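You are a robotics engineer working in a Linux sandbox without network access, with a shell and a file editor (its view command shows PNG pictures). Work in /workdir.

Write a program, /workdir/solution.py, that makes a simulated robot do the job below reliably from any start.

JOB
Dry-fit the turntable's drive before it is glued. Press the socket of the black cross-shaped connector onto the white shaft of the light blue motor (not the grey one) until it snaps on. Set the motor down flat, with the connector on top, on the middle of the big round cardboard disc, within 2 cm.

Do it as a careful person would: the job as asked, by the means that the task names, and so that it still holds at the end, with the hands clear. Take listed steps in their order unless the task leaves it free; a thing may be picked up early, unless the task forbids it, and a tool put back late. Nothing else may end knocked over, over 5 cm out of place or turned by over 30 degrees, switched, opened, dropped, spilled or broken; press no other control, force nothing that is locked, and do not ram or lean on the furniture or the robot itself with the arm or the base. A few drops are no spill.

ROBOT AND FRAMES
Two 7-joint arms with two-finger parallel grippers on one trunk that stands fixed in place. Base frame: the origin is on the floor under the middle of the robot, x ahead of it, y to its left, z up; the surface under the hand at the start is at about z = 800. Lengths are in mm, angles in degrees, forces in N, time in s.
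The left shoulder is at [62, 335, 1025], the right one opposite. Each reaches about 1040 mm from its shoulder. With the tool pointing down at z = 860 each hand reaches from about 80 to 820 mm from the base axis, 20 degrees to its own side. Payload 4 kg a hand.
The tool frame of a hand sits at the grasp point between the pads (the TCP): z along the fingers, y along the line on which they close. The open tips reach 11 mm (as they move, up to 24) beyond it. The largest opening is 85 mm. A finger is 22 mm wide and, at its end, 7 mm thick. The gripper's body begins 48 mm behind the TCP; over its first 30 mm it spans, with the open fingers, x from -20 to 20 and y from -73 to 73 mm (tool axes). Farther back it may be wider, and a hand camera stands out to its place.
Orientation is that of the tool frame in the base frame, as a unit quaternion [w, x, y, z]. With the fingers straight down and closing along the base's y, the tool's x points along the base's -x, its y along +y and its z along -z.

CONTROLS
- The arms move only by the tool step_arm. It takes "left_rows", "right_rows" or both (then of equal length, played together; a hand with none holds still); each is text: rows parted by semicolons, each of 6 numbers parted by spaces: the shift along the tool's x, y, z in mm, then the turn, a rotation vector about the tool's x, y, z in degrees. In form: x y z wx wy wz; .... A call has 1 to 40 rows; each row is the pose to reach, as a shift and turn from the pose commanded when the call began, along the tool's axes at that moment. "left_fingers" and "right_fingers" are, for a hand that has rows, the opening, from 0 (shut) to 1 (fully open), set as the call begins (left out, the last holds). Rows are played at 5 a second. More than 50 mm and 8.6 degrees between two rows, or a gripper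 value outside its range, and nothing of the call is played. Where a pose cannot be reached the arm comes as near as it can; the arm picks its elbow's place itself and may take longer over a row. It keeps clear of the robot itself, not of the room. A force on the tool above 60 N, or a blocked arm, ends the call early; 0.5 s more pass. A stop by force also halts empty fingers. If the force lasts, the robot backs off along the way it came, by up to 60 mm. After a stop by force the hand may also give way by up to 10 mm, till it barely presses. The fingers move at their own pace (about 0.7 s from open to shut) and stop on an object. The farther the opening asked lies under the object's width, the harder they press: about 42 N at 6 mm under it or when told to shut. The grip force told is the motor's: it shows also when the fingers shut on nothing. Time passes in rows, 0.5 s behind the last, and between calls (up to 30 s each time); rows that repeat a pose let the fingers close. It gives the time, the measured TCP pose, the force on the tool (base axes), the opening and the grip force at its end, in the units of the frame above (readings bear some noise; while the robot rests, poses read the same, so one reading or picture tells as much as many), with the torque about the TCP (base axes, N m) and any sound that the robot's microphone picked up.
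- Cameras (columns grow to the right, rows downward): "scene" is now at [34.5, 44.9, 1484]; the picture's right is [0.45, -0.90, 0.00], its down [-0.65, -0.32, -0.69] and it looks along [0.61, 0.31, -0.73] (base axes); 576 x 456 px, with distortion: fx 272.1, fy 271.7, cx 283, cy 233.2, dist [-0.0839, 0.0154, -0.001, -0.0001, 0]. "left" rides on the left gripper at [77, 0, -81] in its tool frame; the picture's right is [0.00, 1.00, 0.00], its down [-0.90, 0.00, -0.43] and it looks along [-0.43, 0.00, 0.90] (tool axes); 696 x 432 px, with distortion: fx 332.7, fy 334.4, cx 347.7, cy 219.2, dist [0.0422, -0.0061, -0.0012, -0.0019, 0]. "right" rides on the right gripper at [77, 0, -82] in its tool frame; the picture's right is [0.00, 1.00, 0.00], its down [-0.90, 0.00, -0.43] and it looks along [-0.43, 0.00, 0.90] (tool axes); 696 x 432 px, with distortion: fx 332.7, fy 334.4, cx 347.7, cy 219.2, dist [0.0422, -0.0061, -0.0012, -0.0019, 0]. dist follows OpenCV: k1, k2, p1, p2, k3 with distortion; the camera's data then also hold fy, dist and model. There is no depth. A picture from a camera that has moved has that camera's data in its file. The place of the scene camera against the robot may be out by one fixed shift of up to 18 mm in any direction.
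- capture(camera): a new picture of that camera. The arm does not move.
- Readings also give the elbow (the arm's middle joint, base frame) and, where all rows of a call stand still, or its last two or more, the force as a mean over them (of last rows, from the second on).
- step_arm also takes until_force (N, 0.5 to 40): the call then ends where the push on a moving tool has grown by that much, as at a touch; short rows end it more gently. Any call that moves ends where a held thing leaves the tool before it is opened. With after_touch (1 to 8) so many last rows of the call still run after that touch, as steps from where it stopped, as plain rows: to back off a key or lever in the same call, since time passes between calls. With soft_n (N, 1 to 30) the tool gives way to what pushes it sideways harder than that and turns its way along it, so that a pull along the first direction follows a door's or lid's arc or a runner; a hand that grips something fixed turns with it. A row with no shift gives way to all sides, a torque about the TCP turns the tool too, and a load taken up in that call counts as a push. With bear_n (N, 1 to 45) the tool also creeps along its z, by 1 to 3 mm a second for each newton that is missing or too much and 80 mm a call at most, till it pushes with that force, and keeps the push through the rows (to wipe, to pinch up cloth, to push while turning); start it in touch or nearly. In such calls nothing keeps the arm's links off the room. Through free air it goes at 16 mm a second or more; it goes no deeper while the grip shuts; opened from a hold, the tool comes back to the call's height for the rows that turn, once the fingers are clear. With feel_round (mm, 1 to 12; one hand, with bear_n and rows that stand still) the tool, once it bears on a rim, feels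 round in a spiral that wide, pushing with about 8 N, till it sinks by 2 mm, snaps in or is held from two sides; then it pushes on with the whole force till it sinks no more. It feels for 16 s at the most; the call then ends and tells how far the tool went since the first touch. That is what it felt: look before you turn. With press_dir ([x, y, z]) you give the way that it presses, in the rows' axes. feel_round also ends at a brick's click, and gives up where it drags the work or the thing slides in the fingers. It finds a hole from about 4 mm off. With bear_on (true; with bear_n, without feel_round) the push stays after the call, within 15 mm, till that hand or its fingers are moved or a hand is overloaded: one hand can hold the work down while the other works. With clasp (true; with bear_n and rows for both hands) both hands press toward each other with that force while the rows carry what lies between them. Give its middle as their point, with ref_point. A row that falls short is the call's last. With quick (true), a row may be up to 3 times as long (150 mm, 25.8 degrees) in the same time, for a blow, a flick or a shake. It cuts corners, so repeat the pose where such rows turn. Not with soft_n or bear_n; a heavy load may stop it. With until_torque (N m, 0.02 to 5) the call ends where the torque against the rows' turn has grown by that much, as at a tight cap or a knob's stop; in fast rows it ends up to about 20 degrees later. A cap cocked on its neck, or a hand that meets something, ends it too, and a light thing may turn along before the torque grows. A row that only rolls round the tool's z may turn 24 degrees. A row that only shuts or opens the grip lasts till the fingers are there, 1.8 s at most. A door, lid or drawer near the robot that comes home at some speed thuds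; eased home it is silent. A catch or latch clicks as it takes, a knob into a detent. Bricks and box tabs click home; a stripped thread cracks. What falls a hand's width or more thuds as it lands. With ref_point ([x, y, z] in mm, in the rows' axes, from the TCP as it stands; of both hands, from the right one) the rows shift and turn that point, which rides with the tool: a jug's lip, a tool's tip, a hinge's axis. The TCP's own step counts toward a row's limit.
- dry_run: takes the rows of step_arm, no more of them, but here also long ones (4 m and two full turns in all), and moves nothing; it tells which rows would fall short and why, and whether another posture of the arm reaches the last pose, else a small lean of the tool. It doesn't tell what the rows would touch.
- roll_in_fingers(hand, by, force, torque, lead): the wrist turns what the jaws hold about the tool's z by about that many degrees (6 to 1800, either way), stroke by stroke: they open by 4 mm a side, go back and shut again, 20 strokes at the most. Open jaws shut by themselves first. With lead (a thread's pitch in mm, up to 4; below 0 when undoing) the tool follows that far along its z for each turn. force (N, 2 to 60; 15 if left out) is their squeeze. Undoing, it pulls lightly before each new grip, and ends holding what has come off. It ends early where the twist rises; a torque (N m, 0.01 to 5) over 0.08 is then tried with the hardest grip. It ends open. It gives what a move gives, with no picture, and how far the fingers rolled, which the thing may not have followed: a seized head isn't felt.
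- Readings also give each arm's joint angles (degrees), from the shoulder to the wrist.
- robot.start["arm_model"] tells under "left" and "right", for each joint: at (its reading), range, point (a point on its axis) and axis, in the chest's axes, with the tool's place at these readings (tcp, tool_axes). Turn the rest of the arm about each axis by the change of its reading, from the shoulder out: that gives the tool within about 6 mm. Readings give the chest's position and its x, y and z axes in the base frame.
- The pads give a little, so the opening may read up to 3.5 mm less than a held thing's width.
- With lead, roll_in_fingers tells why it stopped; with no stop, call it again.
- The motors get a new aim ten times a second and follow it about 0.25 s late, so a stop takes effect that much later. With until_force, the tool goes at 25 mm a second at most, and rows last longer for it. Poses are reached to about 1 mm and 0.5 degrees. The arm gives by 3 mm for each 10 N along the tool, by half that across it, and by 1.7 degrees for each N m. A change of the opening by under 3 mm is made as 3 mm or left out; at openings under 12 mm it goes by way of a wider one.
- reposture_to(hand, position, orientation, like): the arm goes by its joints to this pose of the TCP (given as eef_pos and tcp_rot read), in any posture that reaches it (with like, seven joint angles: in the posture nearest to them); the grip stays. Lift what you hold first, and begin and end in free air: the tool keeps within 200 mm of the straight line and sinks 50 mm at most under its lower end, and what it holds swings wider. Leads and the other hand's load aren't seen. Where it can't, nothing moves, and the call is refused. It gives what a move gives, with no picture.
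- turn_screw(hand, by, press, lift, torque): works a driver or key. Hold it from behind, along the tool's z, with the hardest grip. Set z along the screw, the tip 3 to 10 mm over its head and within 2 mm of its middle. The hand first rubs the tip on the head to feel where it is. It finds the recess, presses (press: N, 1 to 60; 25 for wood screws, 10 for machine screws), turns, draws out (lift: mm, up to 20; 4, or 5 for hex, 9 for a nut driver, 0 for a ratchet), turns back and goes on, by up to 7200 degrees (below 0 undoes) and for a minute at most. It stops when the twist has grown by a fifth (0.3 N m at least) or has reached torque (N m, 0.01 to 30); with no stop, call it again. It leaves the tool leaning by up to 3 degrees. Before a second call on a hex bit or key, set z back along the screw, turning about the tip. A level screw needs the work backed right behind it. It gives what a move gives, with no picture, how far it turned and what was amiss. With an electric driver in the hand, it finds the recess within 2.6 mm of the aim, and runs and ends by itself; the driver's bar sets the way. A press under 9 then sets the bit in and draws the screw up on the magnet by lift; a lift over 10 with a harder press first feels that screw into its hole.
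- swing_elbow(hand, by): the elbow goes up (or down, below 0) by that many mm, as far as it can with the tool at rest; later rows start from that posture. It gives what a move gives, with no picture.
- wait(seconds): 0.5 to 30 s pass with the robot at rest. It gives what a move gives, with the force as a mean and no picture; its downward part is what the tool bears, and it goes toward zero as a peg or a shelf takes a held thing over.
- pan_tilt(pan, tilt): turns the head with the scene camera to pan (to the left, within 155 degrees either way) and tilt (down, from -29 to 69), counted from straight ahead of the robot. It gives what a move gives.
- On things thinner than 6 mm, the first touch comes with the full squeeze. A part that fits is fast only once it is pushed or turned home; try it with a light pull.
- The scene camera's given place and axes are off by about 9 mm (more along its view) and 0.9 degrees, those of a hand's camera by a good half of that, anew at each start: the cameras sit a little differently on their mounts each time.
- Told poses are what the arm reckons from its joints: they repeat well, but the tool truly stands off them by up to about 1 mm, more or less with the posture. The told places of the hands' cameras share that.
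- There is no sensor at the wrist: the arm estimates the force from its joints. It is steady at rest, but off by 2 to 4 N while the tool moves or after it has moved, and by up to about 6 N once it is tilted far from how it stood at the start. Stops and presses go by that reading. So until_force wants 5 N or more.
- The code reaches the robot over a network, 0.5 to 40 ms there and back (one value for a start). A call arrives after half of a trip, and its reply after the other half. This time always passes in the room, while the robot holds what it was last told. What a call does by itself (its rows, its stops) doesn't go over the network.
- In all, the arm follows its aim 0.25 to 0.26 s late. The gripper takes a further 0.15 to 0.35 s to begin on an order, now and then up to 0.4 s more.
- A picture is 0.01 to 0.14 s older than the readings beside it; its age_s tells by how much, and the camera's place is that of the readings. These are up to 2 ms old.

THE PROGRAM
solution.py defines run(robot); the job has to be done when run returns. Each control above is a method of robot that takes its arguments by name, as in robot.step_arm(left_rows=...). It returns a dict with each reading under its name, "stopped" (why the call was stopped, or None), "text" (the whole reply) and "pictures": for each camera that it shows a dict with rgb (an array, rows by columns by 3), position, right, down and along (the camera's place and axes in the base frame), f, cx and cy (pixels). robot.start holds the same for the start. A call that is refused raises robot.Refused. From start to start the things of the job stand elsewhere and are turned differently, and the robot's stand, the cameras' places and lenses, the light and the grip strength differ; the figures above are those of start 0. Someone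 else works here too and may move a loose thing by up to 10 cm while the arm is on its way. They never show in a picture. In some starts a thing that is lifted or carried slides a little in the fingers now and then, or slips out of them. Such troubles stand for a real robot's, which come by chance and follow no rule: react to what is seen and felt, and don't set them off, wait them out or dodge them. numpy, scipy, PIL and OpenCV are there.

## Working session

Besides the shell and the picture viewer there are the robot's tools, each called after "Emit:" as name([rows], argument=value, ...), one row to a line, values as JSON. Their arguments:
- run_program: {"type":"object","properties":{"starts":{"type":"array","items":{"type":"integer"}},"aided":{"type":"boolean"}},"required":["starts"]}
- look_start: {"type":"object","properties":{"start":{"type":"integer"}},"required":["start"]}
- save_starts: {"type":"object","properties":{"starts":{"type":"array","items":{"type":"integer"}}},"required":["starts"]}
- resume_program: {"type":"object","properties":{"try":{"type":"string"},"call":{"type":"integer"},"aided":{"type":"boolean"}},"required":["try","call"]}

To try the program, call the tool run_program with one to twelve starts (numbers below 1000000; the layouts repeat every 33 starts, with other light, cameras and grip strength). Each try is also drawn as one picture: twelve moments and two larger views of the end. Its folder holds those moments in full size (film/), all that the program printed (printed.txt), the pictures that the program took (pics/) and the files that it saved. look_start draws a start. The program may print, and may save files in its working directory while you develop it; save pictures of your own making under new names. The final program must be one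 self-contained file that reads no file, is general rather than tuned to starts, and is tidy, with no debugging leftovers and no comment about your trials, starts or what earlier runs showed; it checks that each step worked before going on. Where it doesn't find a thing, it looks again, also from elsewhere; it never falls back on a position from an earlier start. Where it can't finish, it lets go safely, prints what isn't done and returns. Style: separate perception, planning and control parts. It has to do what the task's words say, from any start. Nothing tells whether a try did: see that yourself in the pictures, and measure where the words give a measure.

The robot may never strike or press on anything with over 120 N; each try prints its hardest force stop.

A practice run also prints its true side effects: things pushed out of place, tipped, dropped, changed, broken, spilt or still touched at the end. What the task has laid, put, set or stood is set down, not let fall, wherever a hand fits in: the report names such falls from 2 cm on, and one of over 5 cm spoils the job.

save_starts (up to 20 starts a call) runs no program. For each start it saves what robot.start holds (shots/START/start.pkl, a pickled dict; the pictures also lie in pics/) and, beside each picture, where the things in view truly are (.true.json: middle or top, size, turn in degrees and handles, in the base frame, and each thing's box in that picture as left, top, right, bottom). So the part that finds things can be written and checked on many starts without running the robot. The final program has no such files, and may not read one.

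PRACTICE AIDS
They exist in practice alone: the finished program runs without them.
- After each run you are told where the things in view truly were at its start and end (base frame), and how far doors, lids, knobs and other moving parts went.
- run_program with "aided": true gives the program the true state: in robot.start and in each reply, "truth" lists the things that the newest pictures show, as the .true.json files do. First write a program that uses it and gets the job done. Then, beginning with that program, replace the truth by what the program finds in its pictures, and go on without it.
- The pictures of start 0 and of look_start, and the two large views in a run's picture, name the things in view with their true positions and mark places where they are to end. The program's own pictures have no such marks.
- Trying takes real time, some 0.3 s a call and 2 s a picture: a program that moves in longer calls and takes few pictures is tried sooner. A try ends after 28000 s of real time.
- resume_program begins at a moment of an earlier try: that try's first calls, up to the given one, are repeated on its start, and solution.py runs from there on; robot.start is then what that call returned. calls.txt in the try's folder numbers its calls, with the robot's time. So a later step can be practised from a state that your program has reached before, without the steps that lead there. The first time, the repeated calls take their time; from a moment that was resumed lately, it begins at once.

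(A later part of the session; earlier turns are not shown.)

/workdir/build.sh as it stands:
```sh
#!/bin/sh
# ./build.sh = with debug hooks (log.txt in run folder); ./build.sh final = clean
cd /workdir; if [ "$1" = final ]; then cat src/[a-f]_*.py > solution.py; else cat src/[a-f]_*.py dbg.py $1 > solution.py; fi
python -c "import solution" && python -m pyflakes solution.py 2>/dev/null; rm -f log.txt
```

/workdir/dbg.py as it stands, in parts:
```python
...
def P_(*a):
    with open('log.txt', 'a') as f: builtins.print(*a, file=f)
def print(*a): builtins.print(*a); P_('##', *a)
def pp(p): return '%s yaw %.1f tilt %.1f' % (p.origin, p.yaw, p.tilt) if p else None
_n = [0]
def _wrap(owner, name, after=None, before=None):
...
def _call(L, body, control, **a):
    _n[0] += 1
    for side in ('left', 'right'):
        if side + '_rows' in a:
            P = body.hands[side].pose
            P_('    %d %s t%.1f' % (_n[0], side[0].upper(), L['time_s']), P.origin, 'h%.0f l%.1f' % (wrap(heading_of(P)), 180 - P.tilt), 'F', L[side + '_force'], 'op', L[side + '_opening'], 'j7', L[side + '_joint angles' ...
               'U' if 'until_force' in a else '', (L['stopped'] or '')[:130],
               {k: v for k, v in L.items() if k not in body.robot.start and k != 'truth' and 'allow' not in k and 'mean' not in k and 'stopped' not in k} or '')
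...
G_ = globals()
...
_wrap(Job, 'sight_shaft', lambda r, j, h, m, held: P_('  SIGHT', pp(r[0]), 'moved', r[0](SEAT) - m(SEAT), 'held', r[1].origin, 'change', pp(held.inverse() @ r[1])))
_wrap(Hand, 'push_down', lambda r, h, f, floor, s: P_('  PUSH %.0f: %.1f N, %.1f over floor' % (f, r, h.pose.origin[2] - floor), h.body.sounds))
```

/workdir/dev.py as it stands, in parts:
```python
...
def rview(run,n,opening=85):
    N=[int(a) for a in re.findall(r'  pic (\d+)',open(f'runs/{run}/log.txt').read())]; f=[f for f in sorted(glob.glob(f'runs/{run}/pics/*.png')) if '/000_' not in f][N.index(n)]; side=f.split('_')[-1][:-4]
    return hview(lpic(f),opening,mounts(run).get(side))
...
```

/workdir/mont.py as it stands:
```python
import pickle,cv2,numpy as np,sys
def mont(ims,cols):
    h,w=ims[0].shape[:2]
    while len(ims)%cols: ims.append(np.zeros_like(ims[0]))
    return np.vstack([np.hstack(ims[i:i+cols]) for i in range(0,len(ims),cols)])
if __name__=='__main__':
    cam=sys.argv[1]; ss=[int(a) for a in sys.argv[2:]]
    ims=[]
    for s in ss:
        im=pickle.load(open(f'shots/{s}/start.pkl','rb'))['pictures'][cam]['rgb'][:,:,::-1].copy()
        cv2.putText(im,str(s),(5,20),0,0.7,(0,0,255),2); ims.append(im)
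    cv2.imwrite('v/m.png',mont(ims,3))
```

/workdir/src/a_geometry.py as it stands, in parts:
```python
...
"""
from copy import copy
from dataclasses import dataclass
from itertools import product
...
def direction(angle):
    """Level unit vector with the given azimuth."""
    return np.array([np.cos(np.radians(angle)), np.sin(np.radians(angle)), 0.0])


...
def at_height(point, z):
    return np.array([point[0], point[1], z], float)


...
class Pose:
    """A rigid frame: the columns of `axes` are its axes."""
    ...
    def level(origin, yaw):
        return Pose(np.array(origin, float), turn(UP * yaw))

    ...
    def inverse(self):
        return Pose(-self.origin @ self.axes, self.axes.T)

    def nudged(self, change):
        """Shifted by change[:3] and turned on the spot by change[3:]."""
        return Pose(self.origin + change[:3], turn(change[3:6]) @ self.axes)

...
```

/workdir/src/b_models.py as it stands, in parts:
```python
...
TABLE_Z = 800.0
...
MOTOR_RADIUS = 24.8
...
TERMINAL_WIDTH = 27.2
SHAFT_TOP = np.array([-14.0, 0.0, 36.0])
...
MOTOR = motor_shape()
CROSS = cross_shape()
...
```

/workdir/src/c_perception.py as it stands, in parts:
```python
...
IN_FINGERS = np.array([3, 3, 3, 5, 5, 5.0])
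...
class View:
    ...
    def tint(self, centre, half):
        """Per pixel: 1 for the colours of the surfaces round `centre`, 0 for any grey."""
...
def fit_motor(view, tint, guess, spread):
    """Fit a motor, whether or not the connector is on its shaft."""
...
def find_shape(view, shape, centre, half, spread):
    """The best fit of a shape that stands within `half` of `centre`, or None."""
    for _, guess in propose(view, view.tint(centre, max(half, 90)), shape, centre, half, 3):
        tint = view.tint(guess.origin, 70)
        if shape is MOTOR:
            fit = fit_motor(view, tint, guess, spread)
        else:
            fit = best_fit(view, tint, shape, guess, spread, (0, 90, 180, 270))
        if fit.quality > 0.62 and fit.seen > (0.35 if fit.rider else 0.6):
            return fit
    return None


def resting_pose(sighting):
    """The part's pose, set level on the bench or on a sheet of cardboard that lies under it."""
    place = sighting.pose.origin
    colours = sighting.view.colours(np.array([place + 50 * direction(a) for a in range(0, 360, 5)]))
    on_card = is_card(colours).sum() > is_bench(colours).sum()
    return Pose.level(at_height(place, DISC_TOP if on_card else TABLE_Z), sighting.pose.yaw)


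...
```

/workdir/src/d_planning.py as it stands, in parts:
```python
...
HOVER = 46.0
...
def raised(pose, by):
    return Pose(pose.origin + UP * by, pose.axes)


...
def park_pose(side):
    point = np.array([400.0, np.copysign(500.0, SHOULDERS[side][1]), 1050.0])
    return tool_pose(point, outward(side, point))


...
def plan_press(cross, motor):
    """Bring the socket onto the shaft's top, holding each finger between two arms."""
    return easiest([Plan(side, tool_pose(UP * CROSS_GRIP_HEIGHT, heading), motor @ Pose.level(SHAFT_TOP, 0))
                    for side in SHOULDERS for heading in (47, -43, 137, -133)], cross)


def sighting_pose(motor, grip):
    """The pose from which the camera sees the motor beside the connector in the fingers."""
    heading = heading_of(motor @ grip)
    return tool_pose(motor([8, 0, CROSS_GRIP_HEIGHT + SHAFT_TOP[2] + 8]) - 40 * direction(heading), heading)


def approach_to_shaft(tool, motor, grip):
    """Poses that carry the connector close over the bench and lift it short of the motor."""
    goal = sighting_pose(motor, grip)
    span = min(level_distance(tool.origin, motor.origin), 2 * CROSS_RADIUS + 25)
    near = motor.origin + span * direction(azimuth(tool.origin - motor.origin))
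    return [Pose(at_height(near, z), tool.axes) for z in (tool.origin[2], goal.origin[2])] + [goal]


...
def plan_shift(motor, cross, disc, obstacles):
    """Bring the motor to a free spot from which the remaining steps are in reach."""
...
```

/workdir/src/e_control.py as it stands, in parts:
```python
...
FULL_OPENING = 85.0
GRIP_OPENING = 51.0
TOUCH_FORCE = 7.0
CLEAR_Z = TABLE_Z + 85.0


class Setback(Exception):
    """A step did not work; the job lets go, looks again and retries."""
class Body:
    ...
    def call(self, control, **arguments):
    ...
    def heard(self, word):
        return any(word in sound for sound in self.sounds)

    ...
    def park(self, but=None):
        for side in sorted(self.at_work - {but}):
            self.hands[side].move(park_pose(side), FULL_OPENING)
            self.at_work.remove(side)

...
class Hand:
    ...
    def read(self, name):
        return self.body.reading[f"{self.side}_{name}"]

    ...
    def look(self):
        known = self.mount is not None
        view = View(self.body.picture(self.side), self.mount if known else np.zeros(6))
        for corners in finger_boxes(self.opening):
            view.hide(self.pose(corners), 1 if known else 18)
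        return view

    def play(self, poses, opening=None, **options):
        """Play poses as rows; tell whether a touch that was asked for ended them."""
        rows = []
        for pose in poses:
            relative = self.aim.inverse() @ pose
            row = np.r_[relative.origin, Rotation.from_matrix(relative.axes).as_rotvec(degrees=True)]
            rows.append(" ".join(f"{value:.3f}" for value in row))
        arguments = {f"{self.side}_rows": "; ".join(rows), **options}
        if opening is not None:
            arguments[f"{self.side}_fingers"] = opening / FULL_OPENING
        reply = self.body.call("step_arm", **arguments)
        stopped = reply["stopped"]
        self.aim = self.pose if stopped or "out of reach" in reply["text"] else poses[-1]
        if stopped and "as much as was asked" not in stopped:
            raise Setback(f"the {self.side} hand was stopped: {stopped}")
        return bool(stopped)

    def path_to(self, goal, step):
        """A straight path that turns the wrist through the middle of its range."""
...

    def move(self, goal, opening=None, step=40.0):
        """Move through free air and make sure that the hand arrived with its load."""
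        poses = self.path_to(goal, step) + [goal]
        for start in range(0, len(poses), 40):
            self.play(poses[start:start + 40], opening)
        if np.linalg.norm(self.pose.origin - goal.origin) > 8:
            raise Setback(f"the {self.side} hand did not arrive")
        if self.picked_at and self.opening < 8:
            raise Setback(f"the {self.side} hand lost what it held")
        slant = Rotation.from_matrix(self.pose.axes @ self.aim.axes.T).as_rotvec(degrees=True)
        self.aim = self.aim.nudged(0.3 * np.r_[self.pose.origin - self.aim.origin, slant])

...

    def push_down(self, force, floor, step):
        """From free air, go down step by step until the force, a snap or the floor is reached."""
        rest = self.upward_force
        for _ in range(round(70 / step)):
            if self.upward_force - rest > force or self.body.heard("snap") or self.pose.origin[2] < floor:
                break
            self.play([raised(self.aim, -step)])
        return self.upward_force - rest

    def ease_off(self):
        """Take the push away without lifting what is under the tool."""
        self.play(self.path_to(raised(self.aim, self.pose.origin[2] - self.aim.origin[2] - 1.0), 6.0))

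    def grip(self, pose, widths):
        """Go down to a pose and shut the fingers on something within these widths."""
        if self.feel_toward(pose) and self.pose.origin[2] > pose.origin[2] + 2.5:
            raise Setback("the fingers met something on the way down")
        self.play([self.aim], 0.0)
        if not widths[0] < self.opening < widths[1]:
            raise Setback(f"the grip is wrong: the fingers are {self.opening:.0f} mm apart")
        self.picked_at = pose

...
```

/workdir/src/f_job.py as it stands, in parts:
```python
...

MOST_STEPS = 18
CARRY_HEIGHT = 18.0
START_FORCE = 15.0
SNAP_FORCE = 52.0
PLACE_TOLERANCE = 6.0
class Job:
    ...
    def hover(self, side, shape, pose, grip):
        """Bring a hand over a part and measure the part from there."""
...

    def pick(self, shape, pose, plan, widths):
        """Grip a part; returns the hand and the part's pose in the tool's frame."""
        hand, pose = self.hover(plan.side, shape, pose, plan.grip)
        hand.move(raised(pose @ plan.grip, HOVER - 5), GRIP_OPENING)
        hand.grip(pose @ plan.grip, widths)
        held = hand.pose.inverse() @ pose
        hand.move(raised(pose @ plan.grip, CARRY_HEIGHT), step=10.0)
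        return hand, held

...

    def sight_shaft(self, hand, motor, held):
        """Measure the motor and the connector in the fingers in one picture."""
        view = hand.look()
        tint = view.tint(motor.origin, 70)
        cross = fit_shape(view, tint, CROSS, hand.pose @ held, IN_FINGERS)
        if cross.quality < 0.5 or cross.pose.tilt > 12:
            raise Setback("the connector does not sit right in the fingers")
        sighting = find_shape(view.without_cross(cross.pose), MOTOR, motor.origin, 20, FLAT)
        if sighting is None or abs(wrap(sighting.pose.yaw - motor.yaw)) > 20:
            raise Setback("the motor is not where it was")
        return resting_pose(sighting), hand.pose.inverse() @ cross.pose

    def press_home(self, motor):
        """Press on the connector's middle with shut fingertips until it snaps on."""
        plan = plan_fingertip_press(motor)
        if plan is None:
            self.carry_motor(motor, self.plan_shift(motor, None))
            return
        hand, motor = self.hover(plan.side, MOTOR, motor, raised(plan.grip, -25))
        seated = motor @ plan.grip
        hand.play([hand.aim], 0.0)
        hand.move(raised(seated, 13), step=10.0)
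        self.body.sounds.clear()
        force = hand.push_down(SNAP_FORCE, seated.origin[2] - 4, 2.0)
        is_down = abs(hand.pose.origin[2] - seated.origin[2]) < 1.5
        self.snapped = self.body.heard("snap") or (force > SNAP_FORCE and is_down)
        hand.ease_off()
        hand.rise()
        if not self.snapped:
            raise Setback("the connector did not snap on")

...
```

```bash
cd /workdir && python - <<'EOF'
def sub(s,a,b,new):
    i=s.index(a); j=s.index(b,i) if b else len(s)
    return s[:i]+new+s[j:]
p='src/a_geometry.py'; s=open(p).read()
s=s.replace('from copy import copy\n','from contextlib import suppress\nfrom copy import copy\n'); open(p,'w').write(s)

p='src/e_control.py'; s=open(p).read()
s=s.replace("            self.hands[side].move(park_pose(side), FULL_OPENING)\n","            self.hands[side].park()\n")
s=s.replace("CLEAR_Z = TABLE_Z + 85.0\n","CLEAR_Z = TABLE_Z + 85.0\nLEAST_HELD_WIDTH = 20.0\nPARK_JOINTS = np.array([-26.0, 10.0, 0.0, 95.0, 0.0, 75.0, 0.0])\n")
s=sub(s,"    def move(self","    def push_down",'''    def follow(self, poses, opening=None, **options):
        return any(self.play(poses[start:start + 40], opening, **options)
                   for start in range(0, len(poses), 40))

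    def move(self, goal, opening=None, step=40.0):
        """Move through free air and make sure that the hand arrived with its load."""
        self.follow(self.path_to(goal, step) + [goal], opening)
        if np.linalg.norm(self.pose.origin - goal.origin) > 8:
            raise Setback(f"the {self.side} hand did not arrive")
        if self.picked_at and self.opening < LEAST_HELD_WIDTH:
            raise Setback(f"the {self.side} hand lost what it held")
        slant = Rotation.from_matrix(self.pose.axes @ self.aim.axes.T).as_rotvec(degrees=True)
        self.aim = self.aim.nudged(0.3 * np.r_[self.pose.origin - self.aim.origin, slant])

    def park(self):
        """Go aside, and there bring joints that have strayed back to mid-range."""
        pose = park_pose(self.side)
        self.follow(self.path_to(pose, 40.0), FULL_OPENING)
        if np.max(abs(self.read("joint angles") - PARK_JOINTS)) > 50:
            quaternion = np.roll(Rotation.from_matrix(pose.axes).as_quat(), 1)
            with suppress(Setback):
                self.body.call("reposture_to", hand=self.side, position=pose.origin.tolist(),
                               orientation=quaternion.tolist(), like=PARK_JOINTS.tolist())
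            self.aim = self.pose

    def feel_toward(self, goal):
        """Move slowly until something is touched; tell whether that happened."""
        return self.follow(self.path_to(goal, 4.0), until_force=TOUCH_FORCE)

''')
s=s.replace('''        if stopped and "as much as was asked" not in stopped:
''','''        if stopped and "left the tool" in stopped:
            self.picked_at = None
            raise Setback(f"the {self.side} hand lost what it held")
        if stopped and "as much as was asked" not in stopped:
''')
s=sub(s,"    def grip(self",None,'''    def grip(self, pose, widest):
        """Go down to a pose and shut the fingers on something of a likely width."""
        if self.feel_toward(pose):
            if self.pose.origin[2] > pose.origin[2] + 7:
                raise Setback("the fingers met something on the way down")
            self.move(raised(self.aim, 2))
        self.play([self.aim], 0.0)
        if not LEAST_HELD_WIDTH < self.opening < widest:
            raise Setback(f"the grip is wrong: the fingers are {self.opening:.0f} mm apart")
        self.picked_at = pose

    def set_down(self):
        """Lower the load until it rests on something, and let go."""
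        if not self.feel_toward(Pose(at_height(self.aim.origin, TABLE_Z + 10), self.aim.axes)):
            raise Setback("nothing was there to set the load on")
        self.let_go()

    def let_go(self):
        self.picked_at = None
        self.play([self.aim], GRIP_OPENING)
        self.rise()

    def rise(self, height=CLEAR_Z):
        self.move(raised(self.aim, max(0.0, height - self.aim.origin[2])), step=15.0)

    def recover(self):
        """Put a load back where it was taken, open the fingers and get clear."""
        if self.picked_at and self.opening > LEAST_HELD_WIDTH:
            with suppress(Setback):
                above = raised(self.picked_at, HOVER - 2)
                self.rise(above.origin[2])
                self.move(above, step=20.0)
            with suppress(Setback):
                if self.picked_at:
                    self.set_down()
        self.let_go()


''')
open(p,'w').write(s)

p='src/f_job.py'; s=open(p).read()
s=sub(s,"    def pick(self","    def sight_shaft",'''    def pick(self, shape, pose, plan, widest):
        """Grip and lift a part; returns the hand and the part's pose in the tool's frame."""
        hand, pose = self.hover(plan.side, shape, pose, plan.grip)
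        hand.move(raised(pose @ plan.grip, HOVER - 5), GRIP_OPENING)
        hand.grip(pose @ plan.grip, widest)
        held = hand.pose.inverse() @ pose
        hand.move(raised(hand.aim, CARRY_HEIGHT), step=10.0)
        return hand, held

    def carry_motor(self, motor, plan):
        """Carry the motor in short legs; if it sags in the fingers, set it down early."""
        hand, held = self.pick(MOTOR, motor, plan, TERMINAL_WIDTH + 4)
        first = fit_held_motor(hand.look(), hand.pose @ held)
        held = hand.pose.inverse() @ first.pose
        path = hand.path_to(raised(plan.goal @ plan.grip, CARRY_HEIGHT), 10.0)
        for pose in path[::-4][::-1]:
            self.scout.last_seen[MOTOR.name] = at_height(pose(held.origin), TABLE_Z)
            hand.move(pose, step=10.5)
            if has_sagged(fit_held_motor(hand.look(), hand.pose @ held), hand.pose @ held, first.quality):
                print("The motor has slid in the fingers: taking it anew.")
                break
        hand.set_down()

    def start_connector(self, cross, motor):
        """Put the socket over the shaft and push until it has gone part of the way on."""
        plan = plan_press(cross, motor)
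        if plan is None:
            self.carry_motor(motor, self.plan_shift(motor, cross))
            return
        hand, held = self.pick(CROSS, cross, plan, 39)
        for pose in approach_to_shaft(hand.aim, motor, plan.grip):
            hand.move(pose, step=20.0)
        for offset in AIM_OFFSETS:
            hand.move(sighting_pose(motor, plan.grip), step=15.0)
            motor, held = self.sight_shaft(hand, motor, held)
            if self.try_socket(hand, motor @ Pose.level(SHAFT_TOP + at_height(offset, 0), 0) @ held.inverse()):
                hand.ease_off()
                hand.let_go()
                return
        raise Setback("the socket did not go onto the shaft")

    def try_socket(self, hand, mouth):
        """Push down from where socket and shaft meet, harder only if the socket sinks."""
        hand.move(raised(mouth, 6), step=15.0)
        hand.move(raised(mouth, 2))
        self.body.sounds.clear()
        rest, top = hand.upward_force, mouth.origin[2]
        for force, least_depth in ENTRY_STAGES:
            resisted = hand.push_down(rest + force, top - 12, 1.5)
            self.snapped = self.body.heard("snap")
            if not (self.snapped or (resisted and top - hand.pose.origin[2] > least_depth)):
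                hand.move(raised(mouth, 8), step=6.0)
                return False
        return True

''')
s=s.replace('''        force = hand.push_down(SNAP_FORCE, seated.origin[2] - 4, 2.0)
''','''        resisted = hand.push_down(SNAP_FORCE, seated.origin[2] - 4, 2.0)
''').replace("(force > SNAP_FORCE and is_down)","(resisted and is_down)")
s=s.replace("START_FORCE = 15.0\n",'''# The socket's lead-in is widest a little toward the flat; later aims go round that.
AIM_OFFSETS = ((0.5, 0), (0.5, 0), (0.9, 0), (0.5, 0.6), (0.5, -0.6), (0, 0), (1.2, 0.6), (1.2, -0.6), (-0.5, 0))
ENTRY_STAGES = ((14.0, 0.8), (19.0, 1.8))
''').replace("MOST_STEPS = 18","MOST_STEPS = 30")
open(p,'w').write(s)

p='src/e_control.py'; s=open(p).read()
s=sub(s,"    def push_down","    def ease_off",'''    def push_down(self, force, floor, step):
        """Go down step by step to a snap, the floor or the force; tell if it was the force."""
        for _ in range(round(70 / step)):
            if self.upward_force > force or self.body.heard("snap") or self.pose.origin[2] < floor:
                break
            self.play([raised(self.aim, -step)])
        return self.upward_force > force

''')
open(p,'w').write(s)

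p='src/d_planning.py'; s=open(p).read()
s=s.replace("goal.origin[2])] + [goal]","goal.origin[2])]")
open(p,'w').write(s)

p='src/c_perception.py'; s=open(p).read()
s=s.replace("(0.35 if fit.rider else 0.6)","(0.25 if fit.rider else 0.6)")
s=s.replace('''def resting_pose(''','''def fit_held_motor(view, expected):
    return fit_motor(view, view.tint(at_height(expected.origin, TABLE_Z), 70), expected, IN_FINGERS)


def has_sagged(sighting, expected, usual_quality):
    """Whether a held motor hangs clearly lower than expected, or no longer matches at all."""
    foot = [MOTOR_RADIUS * direction(angle) for angle in range(0, 360, 45)]
    drop = np.max(expected(foot)[:, 2] - sighting.pose(foot)[:, 2])
    return drop > 7 or sighting.quality < 0.5 * usual_quality


def resting_pose(''')
open(p,'w').write(s)

s=open('dbg.py').read()
s=s.replace("P_('  PUSH %.0f: %.1f N, %.1f over floor' % (f, r,","P_('  PUSH %.0f: %.1f N, %.1f over floor' % (f, h.upward_force,")
s=s.replace("    _n[0] += 1\n    for side","    _n[0] += 1\n    if control == 'reposture_to': P_('  REPOSTURE', a['hand'], L[a['hand'] + '_joint angles'], L['time_s'])\n    for side")
s+='''_wrap(G_, 'has_sagged', lambda r, s, e, q: P_('  HELD', r, pp(e.inverse() @ s.pose), 'q%.2f of %.2f s%.2f' % (s.quality, q, s.seen), bool(s.rider)))
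'''
open('dbg.py','w').write(s)
EOF
./build.sh; grep -A4 "pic 7 " runs/011_start3/log.txt | cut -c1-150; grep CAND runs/011_start3/log.txt
```

```text
  pic 7 left
     fit motor [510.3  39.7 800.8] yaw -166.6 tilt 1.1 q0.89 s1.00
     fit connector [520.8  43.7 829.8] yaw -163.7 tilt 1.2 q0.13 s1.00
  FIND motor [502.  46. 800.] -> ('[510.3  39.7 800.8] yaw -166.6 tilt 1.1', 'q0.89 s1.00', None, 'blue 0.23')
    8 L t21.3 [ 399.2  500.6 1050.1] h26 l0.1 F [2.8, -1.7, -0.8] op 85.1 j7 2.7   
  CAND motor [array([502.,  46., 800.])]
  CAND connector [array([ 532., -140.,  800.]), array([ 910., -396.,  800.]), array([ 878., -328.,  800.])]
  CAND motor [array([502.,  46., 800.])]
```

Emit:
run_program(starts=[16,0,2,4,7,17])

```text
start 16: the program ran to its end; ended at 193 s after 145 calls; force stops 0; side effects: none; picture: runs/014_start16/film.png
truly, at the start (base frame, mm): blue motor shaft middle [437.0, 315.0, 830.0], turned to 0.0 degrees (shut 0.0, open 360.0); blue turntable motor middle [416.0, 322.0, 812.0], turned 161.0 degrees; cardboard disc middle top [750.0, 0.0, 804.0], turned -90.0 degrees; big cardboard offcut middle [645.0, 319.0, 802.0], turned -88.0 degrees; black cross connector middle [496.0, -98.0, 807.0], turned -90.0 degrees; right turn button middle [762.0, 459.0, 835.0], turned to -0.0 degrees (shut 0.0, open 90.0)
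truly, at the end (base frame, mm): blue turntable motor middle [740.0, 3.0, 816.0], turned 154.0 degrees; cardboard disc middle top [750.0, 0.0, 804.0], turned -90.0 degrees; small cardboard offcut middle [641.0, -559.0, 802.0], turned 1.0 degrees; big cardboard offcut middle [645.0, 319.0, 802.0], turned -88.0 degrees; pencil middle [675.0, -425.0, 804.0], turned -76.0 degrees; motor lead connector middle [665.0, 616.0, 805.0], turned -32.0 degrees; super glue tube middle [649.0, -298.0, 805.0], turned 118.0 degrees; glue stick in the gun middle [751.0, -663.0, 913.0], slid to 0.0 (shut 0.0, open 72.0); motor lead middle [628.0, 772.0, 811.0]; glue gun cord middle [649.0, -770.0, 810.0]
truly, parts that move: blue motor shaft turns from 0 (shut) to 360 (open) degrees: 0 at the start, 0 to 0 on the way, -0 at the end; right turn button turns from 0 (shut) to 90 (open) degrees: -0 at the start, -0 to -0 on the way, -0 at the end; left turn button turns from 0 (shut) to 90 (open) degrees: 0 at the start, 0 to 0 on the way, 0 at the end; glue stick in the gun slides from 0 (shut) to 72 (open) mm: 0 at the start, 0 to 0 on the way, 0 at the end; dial turns from 0 (shut) to 355 (open) degrees: 0 at the start, 0 to 0 on the way, 0 at the end; grey motor shaft turns from 0 (shut) to 360 (open) degrees: 0 at the start, 0 to 0 on the way, 0 at the end
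The motor has slid in the fingers: taking it anew.
Looking again, because the motor is not where it was.
Looking again, because the motor is not where it was.
The motor has slid in the fingers: taking it anew.
Done: the connector is snapped on and the motor stands on the disc's middle.

start 0: the program ran to its end; ended at 233 s after 174 calls; force stops 0; side effects: none; picture: runs/014_start0/film.png
truly, at the start (base frame, mm): blue motor shaft middle [516.0, 346.0, 830.0], turned to 0.0 degrees (shut 0.0, open 360.0); blue turntable motor middle [538.0, 349.0, 812.0], turned 8.0 degrees; cardboard disc middle top [850.0, 50.0, 804.0], turned -90.0 degrees; big cardboard offcut middle [745.0, 369.0, 802.0], turned -88.0 degrees; black cross connector middle [596.0, -48.0, 807.0], turned -90.0 degrees; right turn button middle [862.0, 509.0, 835.0], turned to -0.0 degrees (shut 0.0, open 90.0); motor lead connector middle [765.0, 666.0, 805.0], turned -32.0 degrees; left turn button middle [862.0, 591.0, 835.0], turned to 0.0 degrees (shut 0.0, open 90.0); super glue tube middle [749.0, -248.0, 805.0], turned 118.0 degrees; plywood display base middle [880.0, 550.0, 816.0], turned 180.0 degrees; super glue tube cap middle [776.0, -234.0, 806.0], turned 118.0 degrees
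truly, at the end (base frame, mm): blue turntable motor middle [842.0, 47.0, 816.0], turned -154.0 degrees; cardboard disc middle top [850.0, 50.0, 804.0], turned -90.0 degrees; small cardboard offcut middle [741.0, -509.0, 802.0], turned 1.0 degrees; big cardboard offcut middle [745.0, 369.0, 802.0], turned -88.0 degrees
truly, parts that move: blue motor shaft turns from 0 (shut) to 360 (open) degrees: 0 at the start, 0 to 0 on the way, -0 at the end; right turn button turns from 0 (shut) to 90 (open) degrees: -0 at the start, -0 to -0 on the way, -0 at the end; left turn button turns from 0 (shut) to 90 (open) degrees: 0 at the start, 0 to 0 on the way, 0 at the end; dial turns from 0 (shut) to 355 (open) degrees: 0 at the start, 0 to 0 on the way, 0 at the end; grey motor shaft turns from 0 (shut) to 360 (open) degrees: 0 at the start, 0 to 0 on the way, 0 at the end
Done: the connector is snapped on and the motor stands on the disc's middle.

start 2: the program ran to its end; ended at 161 s after 117 calls; force stops 0; side effects: none; picture: runs/014_start2/film.png
truly, at the start (base frame, mm): blue motor shaft middle [445.0, 48.0, 830.0], turned to 0.0 degrees (shut 0.0, open 360.0); blue turntable motor middle [458.0, 66.0, 812.0], turned 54.0 degrees; cardboard disc middle top [800.0, 0.0, 804.0], turned -90.0 degrees; black cross connector middle [546.0, -98.0, 807.0], turned -90.0 degrees; super glue tube middle [699.0, -298.0, 805.0], turned 118.0 degrees; big cardboard offcut middle [695.0, 319.0, 802.0], turned -88.0 degrees; super glue tube cap middle [726.0, -284.0, 806.0], turned 118.0 degrees
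truly, at the end (base frame, mm): blue turntable motor middle [792.0, 3.0, 816.0], turned 156.0 degrees; cardboard disc middle top [800.0, 0.0, 804.0], turned -90.0 degrees; small cardboard offcut middle [691.0, -559.0, 802.0], turned 1.0 degrees; big cardboard offcut middle [695.0, 319.0, 802.0], turned -88.0 degrees; pencil middle [725.0, -425.0, 804.0], turned -76.0 degrees; motor lead connector middle [715.0, 616.0, 805.0], turned -32.0 degrees; super glue tube middle [699.0, -298.0, 805.0], turned 118.0 degrees
truly, parts that move: blue motor shaft turns from 0 (shut) to 360 (open) degrees: 0 at the start, 0 to 0 on the way, 0 at the end; dial turns from 0 (shut) to 355 (open) degrees: 0 at the start, 0 to 0 on the way, 0 at the end; grey motor shaft turns from 0 (shut) to 360 (open) degrees: 0 at the start, 0 to 0 on the way, 0 at the end
Done: the connector is snapped on and the motor stands on the disc's middle.

start 4: the program ran to its end; ended at 208 s after 160 calls; force stops 0; side effects: none; picture: runs/014_start4/film.png
truly, at the start (base frame, mm): blue motor shaft middle [494.0, 151.0, 830.0], turned to 0.0 degrees (shut 0.0, open 360.0); blue turntable motor middle [513.0, 162.0, 812.0], turned 29.0 degrees; cardboard disc middle top [800.0, -50.0, 804.0], turned -90.0 degrees; black cross connector middle [546.0, -148.0, 807.0], turned -90.0 degrees; big cardboard offcut middle [695.0, 269.0, 802.0], turned -88.0 degrees; super glue tube middle [699.0, -348.0, 805.0], turned 118.0 degrees; cardboard disc middle [799.0, -50.0, 804.0], turned -90.0 degrees; right turn button middle [812.0, 409.0, 835.0], turned to -0.0 degrees (shut 0.0, open 90.0); middle black plastic scrap middle [835.0, -338.0, 801.0], turned -115.0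 degrees; pencil middle [725.0, -475.0, 804.0], turned -76.0 degrees; motor lead connector middle [715.0, 566.0, 805.0], turned -32.0 degrees
truly, at the end (base frame, mm): blue motor shaft middle [814.0, -44.0, 834.0], turned to 0.0 degrees (shut 0.0, open 360.0); blue turntable motor middle [793.0, -52.0, 816.0], turned -159.0 degrees; cardboard disc middle top [801.0, -50.0, 804.0], turned -90.0 degrees; small cardboard offcut middle [691.0, -609.0, 802.0], turned 1.0 degrees; big cardboard offcut middle [695.0, 269.0, 802.0], turned -88.0 degrees; motor lead connector middle [715.0, 566.0, 805.0], turned -32.0 degrees; pencil middle [725.0, -475.0, 804.0], turned -76.0 degrees; super glue tube middle [699.0, -348.0, 805.0], turned 118.0 degrees; motor lead middle [678.0, 722.0, 811.0]
truly, parts that move: blue motor shaft turns from 0 (shut) to 360 (open) degrees: 0 at the start, 0 to 0 on the way, 0 at the end; right turn button turns from 0 (shut) to 90 (open) degrees: -0 at the start, -0 to -0 on the way, -0 at the end; dial turns from 0 (shut) to 355 (open) degrees: 0 at the start, 0 to 0 on the way, 0 at the end; multimeter dial turns from -48 (shut) to 48 (open) degrees: -48 at the start, -48 to -48 on the way, -48 at the end
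Looking again, because the motor is not where it was.
The motor has slid in the fingers: taking it anew.
The motor has slid in the fingers: taking it anew.
The motor has slid in the fingers: taking it anew.
Done: the connector is snapped on and the motor stands on the disc's middle.

start 7: the program ran to its end; ended at 356 s after 236 calls; force stops 0; side effects: none; picture: runs/014_start7/film.png
truly, at the start (base frame, mm): blue motor shaft middle [446.0, 193.0, 830.0], turned to 0.0 degrees (shut 0.0, open 360.0); blue turntable motor middle [426.0, 184.0, 812.0], turned -157.0 degrees; cardboard disc middle top [750.0, -50.0, 804.0], turned -90.0 degrees; black cross connector middle [496.0, -148.0, 807.0], turned -90.0 degrees; super glue tube middle [649.0, -348.0, 805.0], turned 118.0 degrees; big cardboard offcut middle [645.0, 269.0, 802.0], turned -88.0 degrees; super glue tube cap middle [676.0, -334.0, 806.0], turned 118.0 degrees; cardboard disc middle [749.0, -50.0, 804.0], turned -90.0 degrees; pencil middle [675.0, -475.0, 804.0], turned -76.0 degrees; middle black plastic scrap middle [785.0, -338.0, 801.0], turned -115.0 degrees; right turn button middle [762.0, 409.0, 835.0], turned to -0.0 degrees (shut 0.0, open 90.0); left turn button middle [762.0, 491.0, 835.0], turned to 0.0 degrees (shut 0.0, open 90.0); motor lead connector middle [665.0, 566.0, 805.0], turned -32.0 degrees
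truly, at the end (base frame, mm): blue turntable motor middle [746.0, -53.0, 816.0], turned -157.0 degrees; cardboard disc middle top [750.0, -51.0, 804.0], turned -90.0 degrees; small cardboard offcut middle [641.0, -609.0, 802.0], turned 1.0 degrees; motor lead connector middle [665.0, 566.0, 805.0], turned -32.0 degrees; pencil middle [675.0, -475.0, 804.0], turned -76.0 degrees; big cardboard offcut middle [645.0, 269.0, 802.0], turned -88.0 degrees; super glue tube middle [649.0, -348.0, 805.0], turned 118.0 degrees; motor lead middle [628.0, 722.0, 811.0]; left turn button middle [762.0, 491.0, 835.0], turned to 0.0 degrees (shut 0.0, open 90.0); glue stick in the gun middle [751.0, -713.0, 913.0], slid to 0.0 (shut 0.0, open 72.0)
truly, parts that move: blue motor shaft turns from 0 (shut) to 360 (open) degrees: 0 at the start, 0 to 0 on the way, -0 at the end; right turn button turns from 0 (shut) to 90 (open) degrees: -0 at the start, -0 to -0 on the way, -0 at the end; left turn button turns from 0 (shut) to 90 (open) degrees: 0 at the start, 0 to 0 on the way, 0 at the end; glue stick in the gun slides from 0 (shut) to 72 (open) mm: 0 at the start, 0 to 0 on the way, 0 at the end; dial turns from 0 (shut) to 355 (open) degrees: 0 at the start, 0 to 0 on the way, 0 at the end
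Looking again, because the motor is not where it was.
Looking again, because the motor is not where it was.
Looking again, because the right hand lost what it held.
The motor has slid in the fingers: taking it anew.
The motor has slid in the fingers: taking it anew.
Looking again, because the right hand lost what it held.
Done: the connector is snapped on and the motor stands on the disc's middle.

start 17: the program ran to its end; ended at 1036 s after 647 calls; force stops 0; side effects: none; picture: runs/014_start17/film.png
truly, at the start (base frame, mm): blue turntable motor middle [377.0, 58.0, 812.0], turned 11.0 degrees; cardboard disc middle top [800.0, -50.0, 804.0], turned -90.0 degrees; black cross connector middle [546.0, -148.0, 807.0], turned -90.0 degrees; big cardboard offcut middle [695.0, 269.0, 802.0], turned -88.0 degrees; super glue tube middle [699.0, -348.0, 805.0], turned 118.0 degrees; super glue tube cap middle [726.0, -334.0, 806.0], turned 118.0 degrees; pencil middle [725.0, -475.0, 804.0], turned -76.0 degrees; right turn button middle [812.0, 409.0, 835.0], turned to -0.0 degrees (shut 0.0, open 90.0); middle black plastic scrap middle [835.0, -338.0, 801.0], turned -115.0 degrees; cardboard disc middle [799.0, -49.0, 804.0], turned -90.0 degrees
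truly, at the end (base frame, mm): blue motor shaft middle [356.0, 53.0, 830.0], turned to 0.0 degrees (shut 0.0, open 360.0); blue turntable motor middle [377.0, 58.0, 812.0], turned 11.0 degrees; cardboard disc middle top [800.0, -50.0, 804.0], turned -90.0 degrees; black cross connector middle [561.0, -108.0, 807.0], turned -67.0 degrees; cardboard disc middle [799.0, -49.0, 804.0], turned -90.0 degrees; super glue tube middle [699.0, -348.0, 805.0], turned 118.0 degrees; big cardboard offcut middle [695.0, 269.0, 802.0], turned -88.0 degrees; pencil middle [725.0, -475.0, 804.0], turned -76.0 degrees; motor lead connector middle [715.0, 566.0, 805.0], turned -32.0 degrees; motor lead middle [678.0, 722.0, 811.0]
truly, parts that move: right turn button turns from 0 (shut) to 90 (open) degrees: -0 at the start, -0 to -0 on the way, -0 at the end; blue motor shaft turns from 0 (shut) to 360 (open) degrees: 0 at the start, 0 to 0 on the way, 0 at the end
Looking again, because the connector does not sit right in the fingers.
Looking again, because the connector does not sit right in the fingers.
Looking again, because the connector does not sit right in the fingers.
Looking again, because the connector does not sit right in the fingers.
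Looking again, because the connector does not sit right in the fingers.
Looking again, because the connector does not sit right in the fingers.
Looking again, because the connector does not sit right in the fingers.
Looking again, because the connector does not sit right in the fingers.
Looking again, because the connector does not sit right in the fingers.
Looking again, because the connector does not sit right in the fingers.
Looking again, because the connector does not sit right in the fingers.
Looking again, because the connector does not sit right in the fingers.
Looking again, because the connector does not sit right in the fingers.
Looking again, because the connector does not sit right in the fingers.
Looking again, because the connector does not sit right in the fingers.
Looking again, because the connector does not sit right in the fingers.
Looking again, because the connector does not sit right in the fingers.
Looking again, because the connector does not sit right in the fingers.
Looking again, because the connector does not sit right in the fingers.
Looking again, because the connector does not sit right in the fingers.
Looking again, because the connector does not sit right in the fingers.
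Looking again, because the connector does not sit right in the fingers.
Looking again, because the connector does not sit right in the fingers.
Looking again, because the connector does not sit right in the fingers.
Looking again, because the connector does not sit right in the fingers.
Looking again, because the connector does not sit right in the fingers.
Looking again, because the connector does not sit right in the fingers.
Looking again, because the connector does not sit right in the fingers.
Looking again, because the connector does not sit right in the fingers.
Looking again, because the connector does not sit right in the fingers.
Not done: the connector is not snapped onto the blue motor's shaft.
Not done: the motor has not been seen on the middle of the disc.
```

```bash
cd /workdir; for s in 16 4 7; do echo == $s; grep -E -B4 "^## .*(not where|lost)" runs/014_start$s/log.txt | cut -c1-150; grep -E "HELD True" -B9 runs/014_start$s/log.txt | grep -E "HELD|pic"; done; grep -h -E "PUSH|REPOS" runs/014_start{16,0,2,4,7}/log.txt | cut -c1-100; grep -m1 -B6 "^##" runs/014_start17/log.txt | cut -c1-150
```

```text
== 16
  pic 100 left
     fit motor [521.5 221.1 800.9] yaw 157.9 tilt 0.3 q0.57 s1.00
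     fit connector [534.5 215.8 827.1] yaw 158.0 tilt 0.5 q0.30 s1.00
  FIND motor [523.3 220.6 800. ] -> None
## Looking again, because the motor is not where it was.
--
  pic 108 left
     fit motor [521.4 220.5 800.9] yaw 157.8 tilt 0.3 q0.56 s1.00
     fit connector [534.5 215.3 827.2] yaw 157.8 tilt 0.8 q0.34 s1.00
  FIND motor [523.5 220.6 800. ] -> None
## Looking again, because the motor is not where it was.
  pic 89 left
  HELD False [-0.2 -0.4  0.4] yaw -0.3 tilt 1.4 q0.92 of 1.00 s0.28 True
  pic 91 left
  HELD True [ 0.4 -0.   0.3] yaw 180.0 tilt 1.6 q0.38 of 1.00 s0.92 False
  pic 135 left
  HELD False [-1.1  0.8  0.1] yaw 1.0 tilt 7.2 q0.76 of 0.89 s0.35 True
  pic 137 left
  HELD True [-1.9  1.1  1. ] yaw 1.4 tilt 9.1 q0.44 of 0.89 s0.88 False
== 4
  pic 59 right
     fit motor [513.2 132.5 800. ] yaw 11.0 tilt 0.0 q0.11 s0.73
     fit connector [497.3 127.8 827.8] yaw -9.2 tilt 0.5 q0.13 s0.44
  FIND motor [505.  158.3 800. ] -> None
## Looking again, because the motor is not where it was.
  pic 112 right
  HELD False [ 0.1 -0.3 -0.1] yaw 0.0 tilt 0.2 q1.00 of 0.98 s0.40 True
  pic 114 right
  HELD True [-0.9 -2.   2.3] yaw -0.8 tilt 11.5 q0.44 of 0.98 s0.87 False
  pic 128 right
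  pic 130 right
  HELD True [ 0.2 -0.2  0.4] yaw -179.8 tilt 0.9 q0.37 of 1.00 s0.95 False
  pic 150 right
  HELD False [-0.5  1.1  1.5] yaw 1.2 tilt 5.7 q0.77 of 1.00 s0.36 True
  pic 152 right
  HELD True [2.3 1.3 2.2] yaw -179.8 tilt 9.5 q0.40 of 1.00 s0.92 False
== 7
  pic 77 left
     fit motor [436.  185.1 799.7] yaw 23.9 tilt 0.9 q0.34 s1.00
     fit connector [420.4 179.6 826.8] yaw 45.0 tilt 1.1 q0.09 s0.90
  FIND motor [434.2 188.1 800. ] -> None
## Looking again, because the motor is not where it was.
--
  pic 89 left
     fit motor [436.9 185.4 800.2] yaw 22.9 tilt 1.3 q0.32 s1.00
     fit connector [422.3 177.9 824.9] yaw 54.2 tilt 1.2 q0.13 s0.88
  FIND motor [434.3 188.1 800. ] -> None
## Looking again, because the motor is not where it was.
--
     fit motor [433.7 186.6 817.8] yaw -156.8 tilt 1.1 q0.50 s0.79
     fit connector [446.5 191.9 845.6] yaw -157.0 tilt 0.5 q0.46 s0.98
     fit motor [433.4 187.2 817.7] yaw -157.7 tilt 4.5 q1.00 s0.31
    137 R t206.2 [430.6 148.5 846.6] h23 l10.0 F [-1.1, -0.4, -0.2] op 0.0 j7 -50.4  stopped in row 5 (right hand): the held thing left the tool; the 
## Looking again, because the right hand lost what it held.
--
  pic 197 right
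     fit motor [600.2  68.9 818.9] yaw -160.4 tilt 6.5 q0.46 s0.85
     fit connector [614.2  76.4 839.1] yaw -170.5 tilt 6.6 q0.29 s0.94
    198 R t300.8 [594.4  34.  847.6] h18 l10.0 F [-0.8, 1.6, -0.3] op 0.0 j7 -38.7  stopped in row 5 (right hand): the held thing left the tool; the c
## Looking again, because the right hand lost what it held.
  pic 156 right
  HELD False [0.1 0.1 0. ] yaw -0.1 tilt 0.5 q1.00 of 1.00 s0.31 True
  pic 158 right
  HELD True [-0.2 -0.6  0.4] yaw -0.6 tilt 2.3 q0.48 of 1.00 s0.85 False
  pic 174 right
  HELD False [ 0.3  0.9 -1. ] yaw 1.5 tilt 4.8 q1.00 of 0.94 s0.28 True
  pic 176 right
  HELD True [-1.3 -1.   2.1] yaw -1.4 tilt 5.5 q0.46 of 0.94 s0.86 False
  REPOSTURE left [-25.3, 10.4, 2.0, 94.3, -0.6, 75.3, 1.3] 12.5
  PUSH 16: 19.3 N, 8.0 over floor []
  PUSH 20: 21.9 N, 7.7 over floor []
  PUSH 52: 26.4 N, 3.4 over floor ['snap']
  PUSH 13: 15.4 N, 11.2 over floor []
  PUSH 14: 15.6 N, 7.2 over floor []
  PUSH 19: 19.3 N, 6.9 over floor []
  PUSH 52: 23.0 N, 4.1 over floor ['snap']
  PUSH 14: 15.4 N, 8.4 over floor []
  PUSH 19: 21.4 N, 7.3 over floor []
  PUSH 52: 23.6 N, 3.6 over floor ['snap']
  PUSH 16: 16.6 N, 11.9 over floor []
  PUSH 16: 17.7 N, 11.4 over floor []
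  PUSH 52: 24.5 N, 3.9 over floor ['snap']
  REPOSTURE left [-24.4, 10.4, 2.9, 94.2, -0.5, 75.5, 1.3] 12.6
  PUSH 13: 15.3 N, 11.1 over floor []
  PUSH 18: 19.1 N, 11.2 over floor []
  PUSH 13: 14.2 N, 6.8 over floor []
  PUSH 18: 18.6 N, 6.2 over floor []
  PUSH 52: 17.2 N, 5.4 over floor ['snap']
    27 R t48.8 [ 545.3 -149.3  843.9] h-42 l0.1 F [0.0, 2.0, 1.1] op 33.5 j7 -74.5   
  PICKED 33.5
    28 R t51.3 [438.4 -28.3 844.3] h-42 l0.3 F [-0.2, 1.7, 0.3] op 33.5 j7 -92.1   
    29 R t52.4 [438.  -27.6 869.8] h-42 l0.1 F [1.2, 1.8, 0.5] op 33.5 j7 -91.3   
    30 R t55.8 [354.4  19.4 870.2] h59 l0.4 F [1.9, -0.3, -1.0] op 33.5 j7 -19.4   
  pic 31 right
## Looking again, because the connector does not sit right in the fingers.
```

```bash
cd /workdir && cat > sh.py <<'EOF'
from dev import *
import sys
ims=[]
for a in sys.argv[1:]:
    r,s,n=a.split(':'); v=rview(f'{r}_start{s}',int(n)); im=v.rgb[:,:,::-1].astype(np.uint8)
    im=cv2.resize(im,(546,432)) if im.shape[1]==576 else im[:,75:621].copy(); cv2.putText(im,a,(5,18),0,.6,(0,0,255),2); ims.append(im)
cv2.imwrite('v/m.png',mont(ims,min(3,len(ims))))
EOF
python sh.py 014:17:31 014:16:100 014:16:91 014:4:59 014:4:114 014:7:77 014:7:158 014:7:197 014:16:137
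```

```text
(no output)
```

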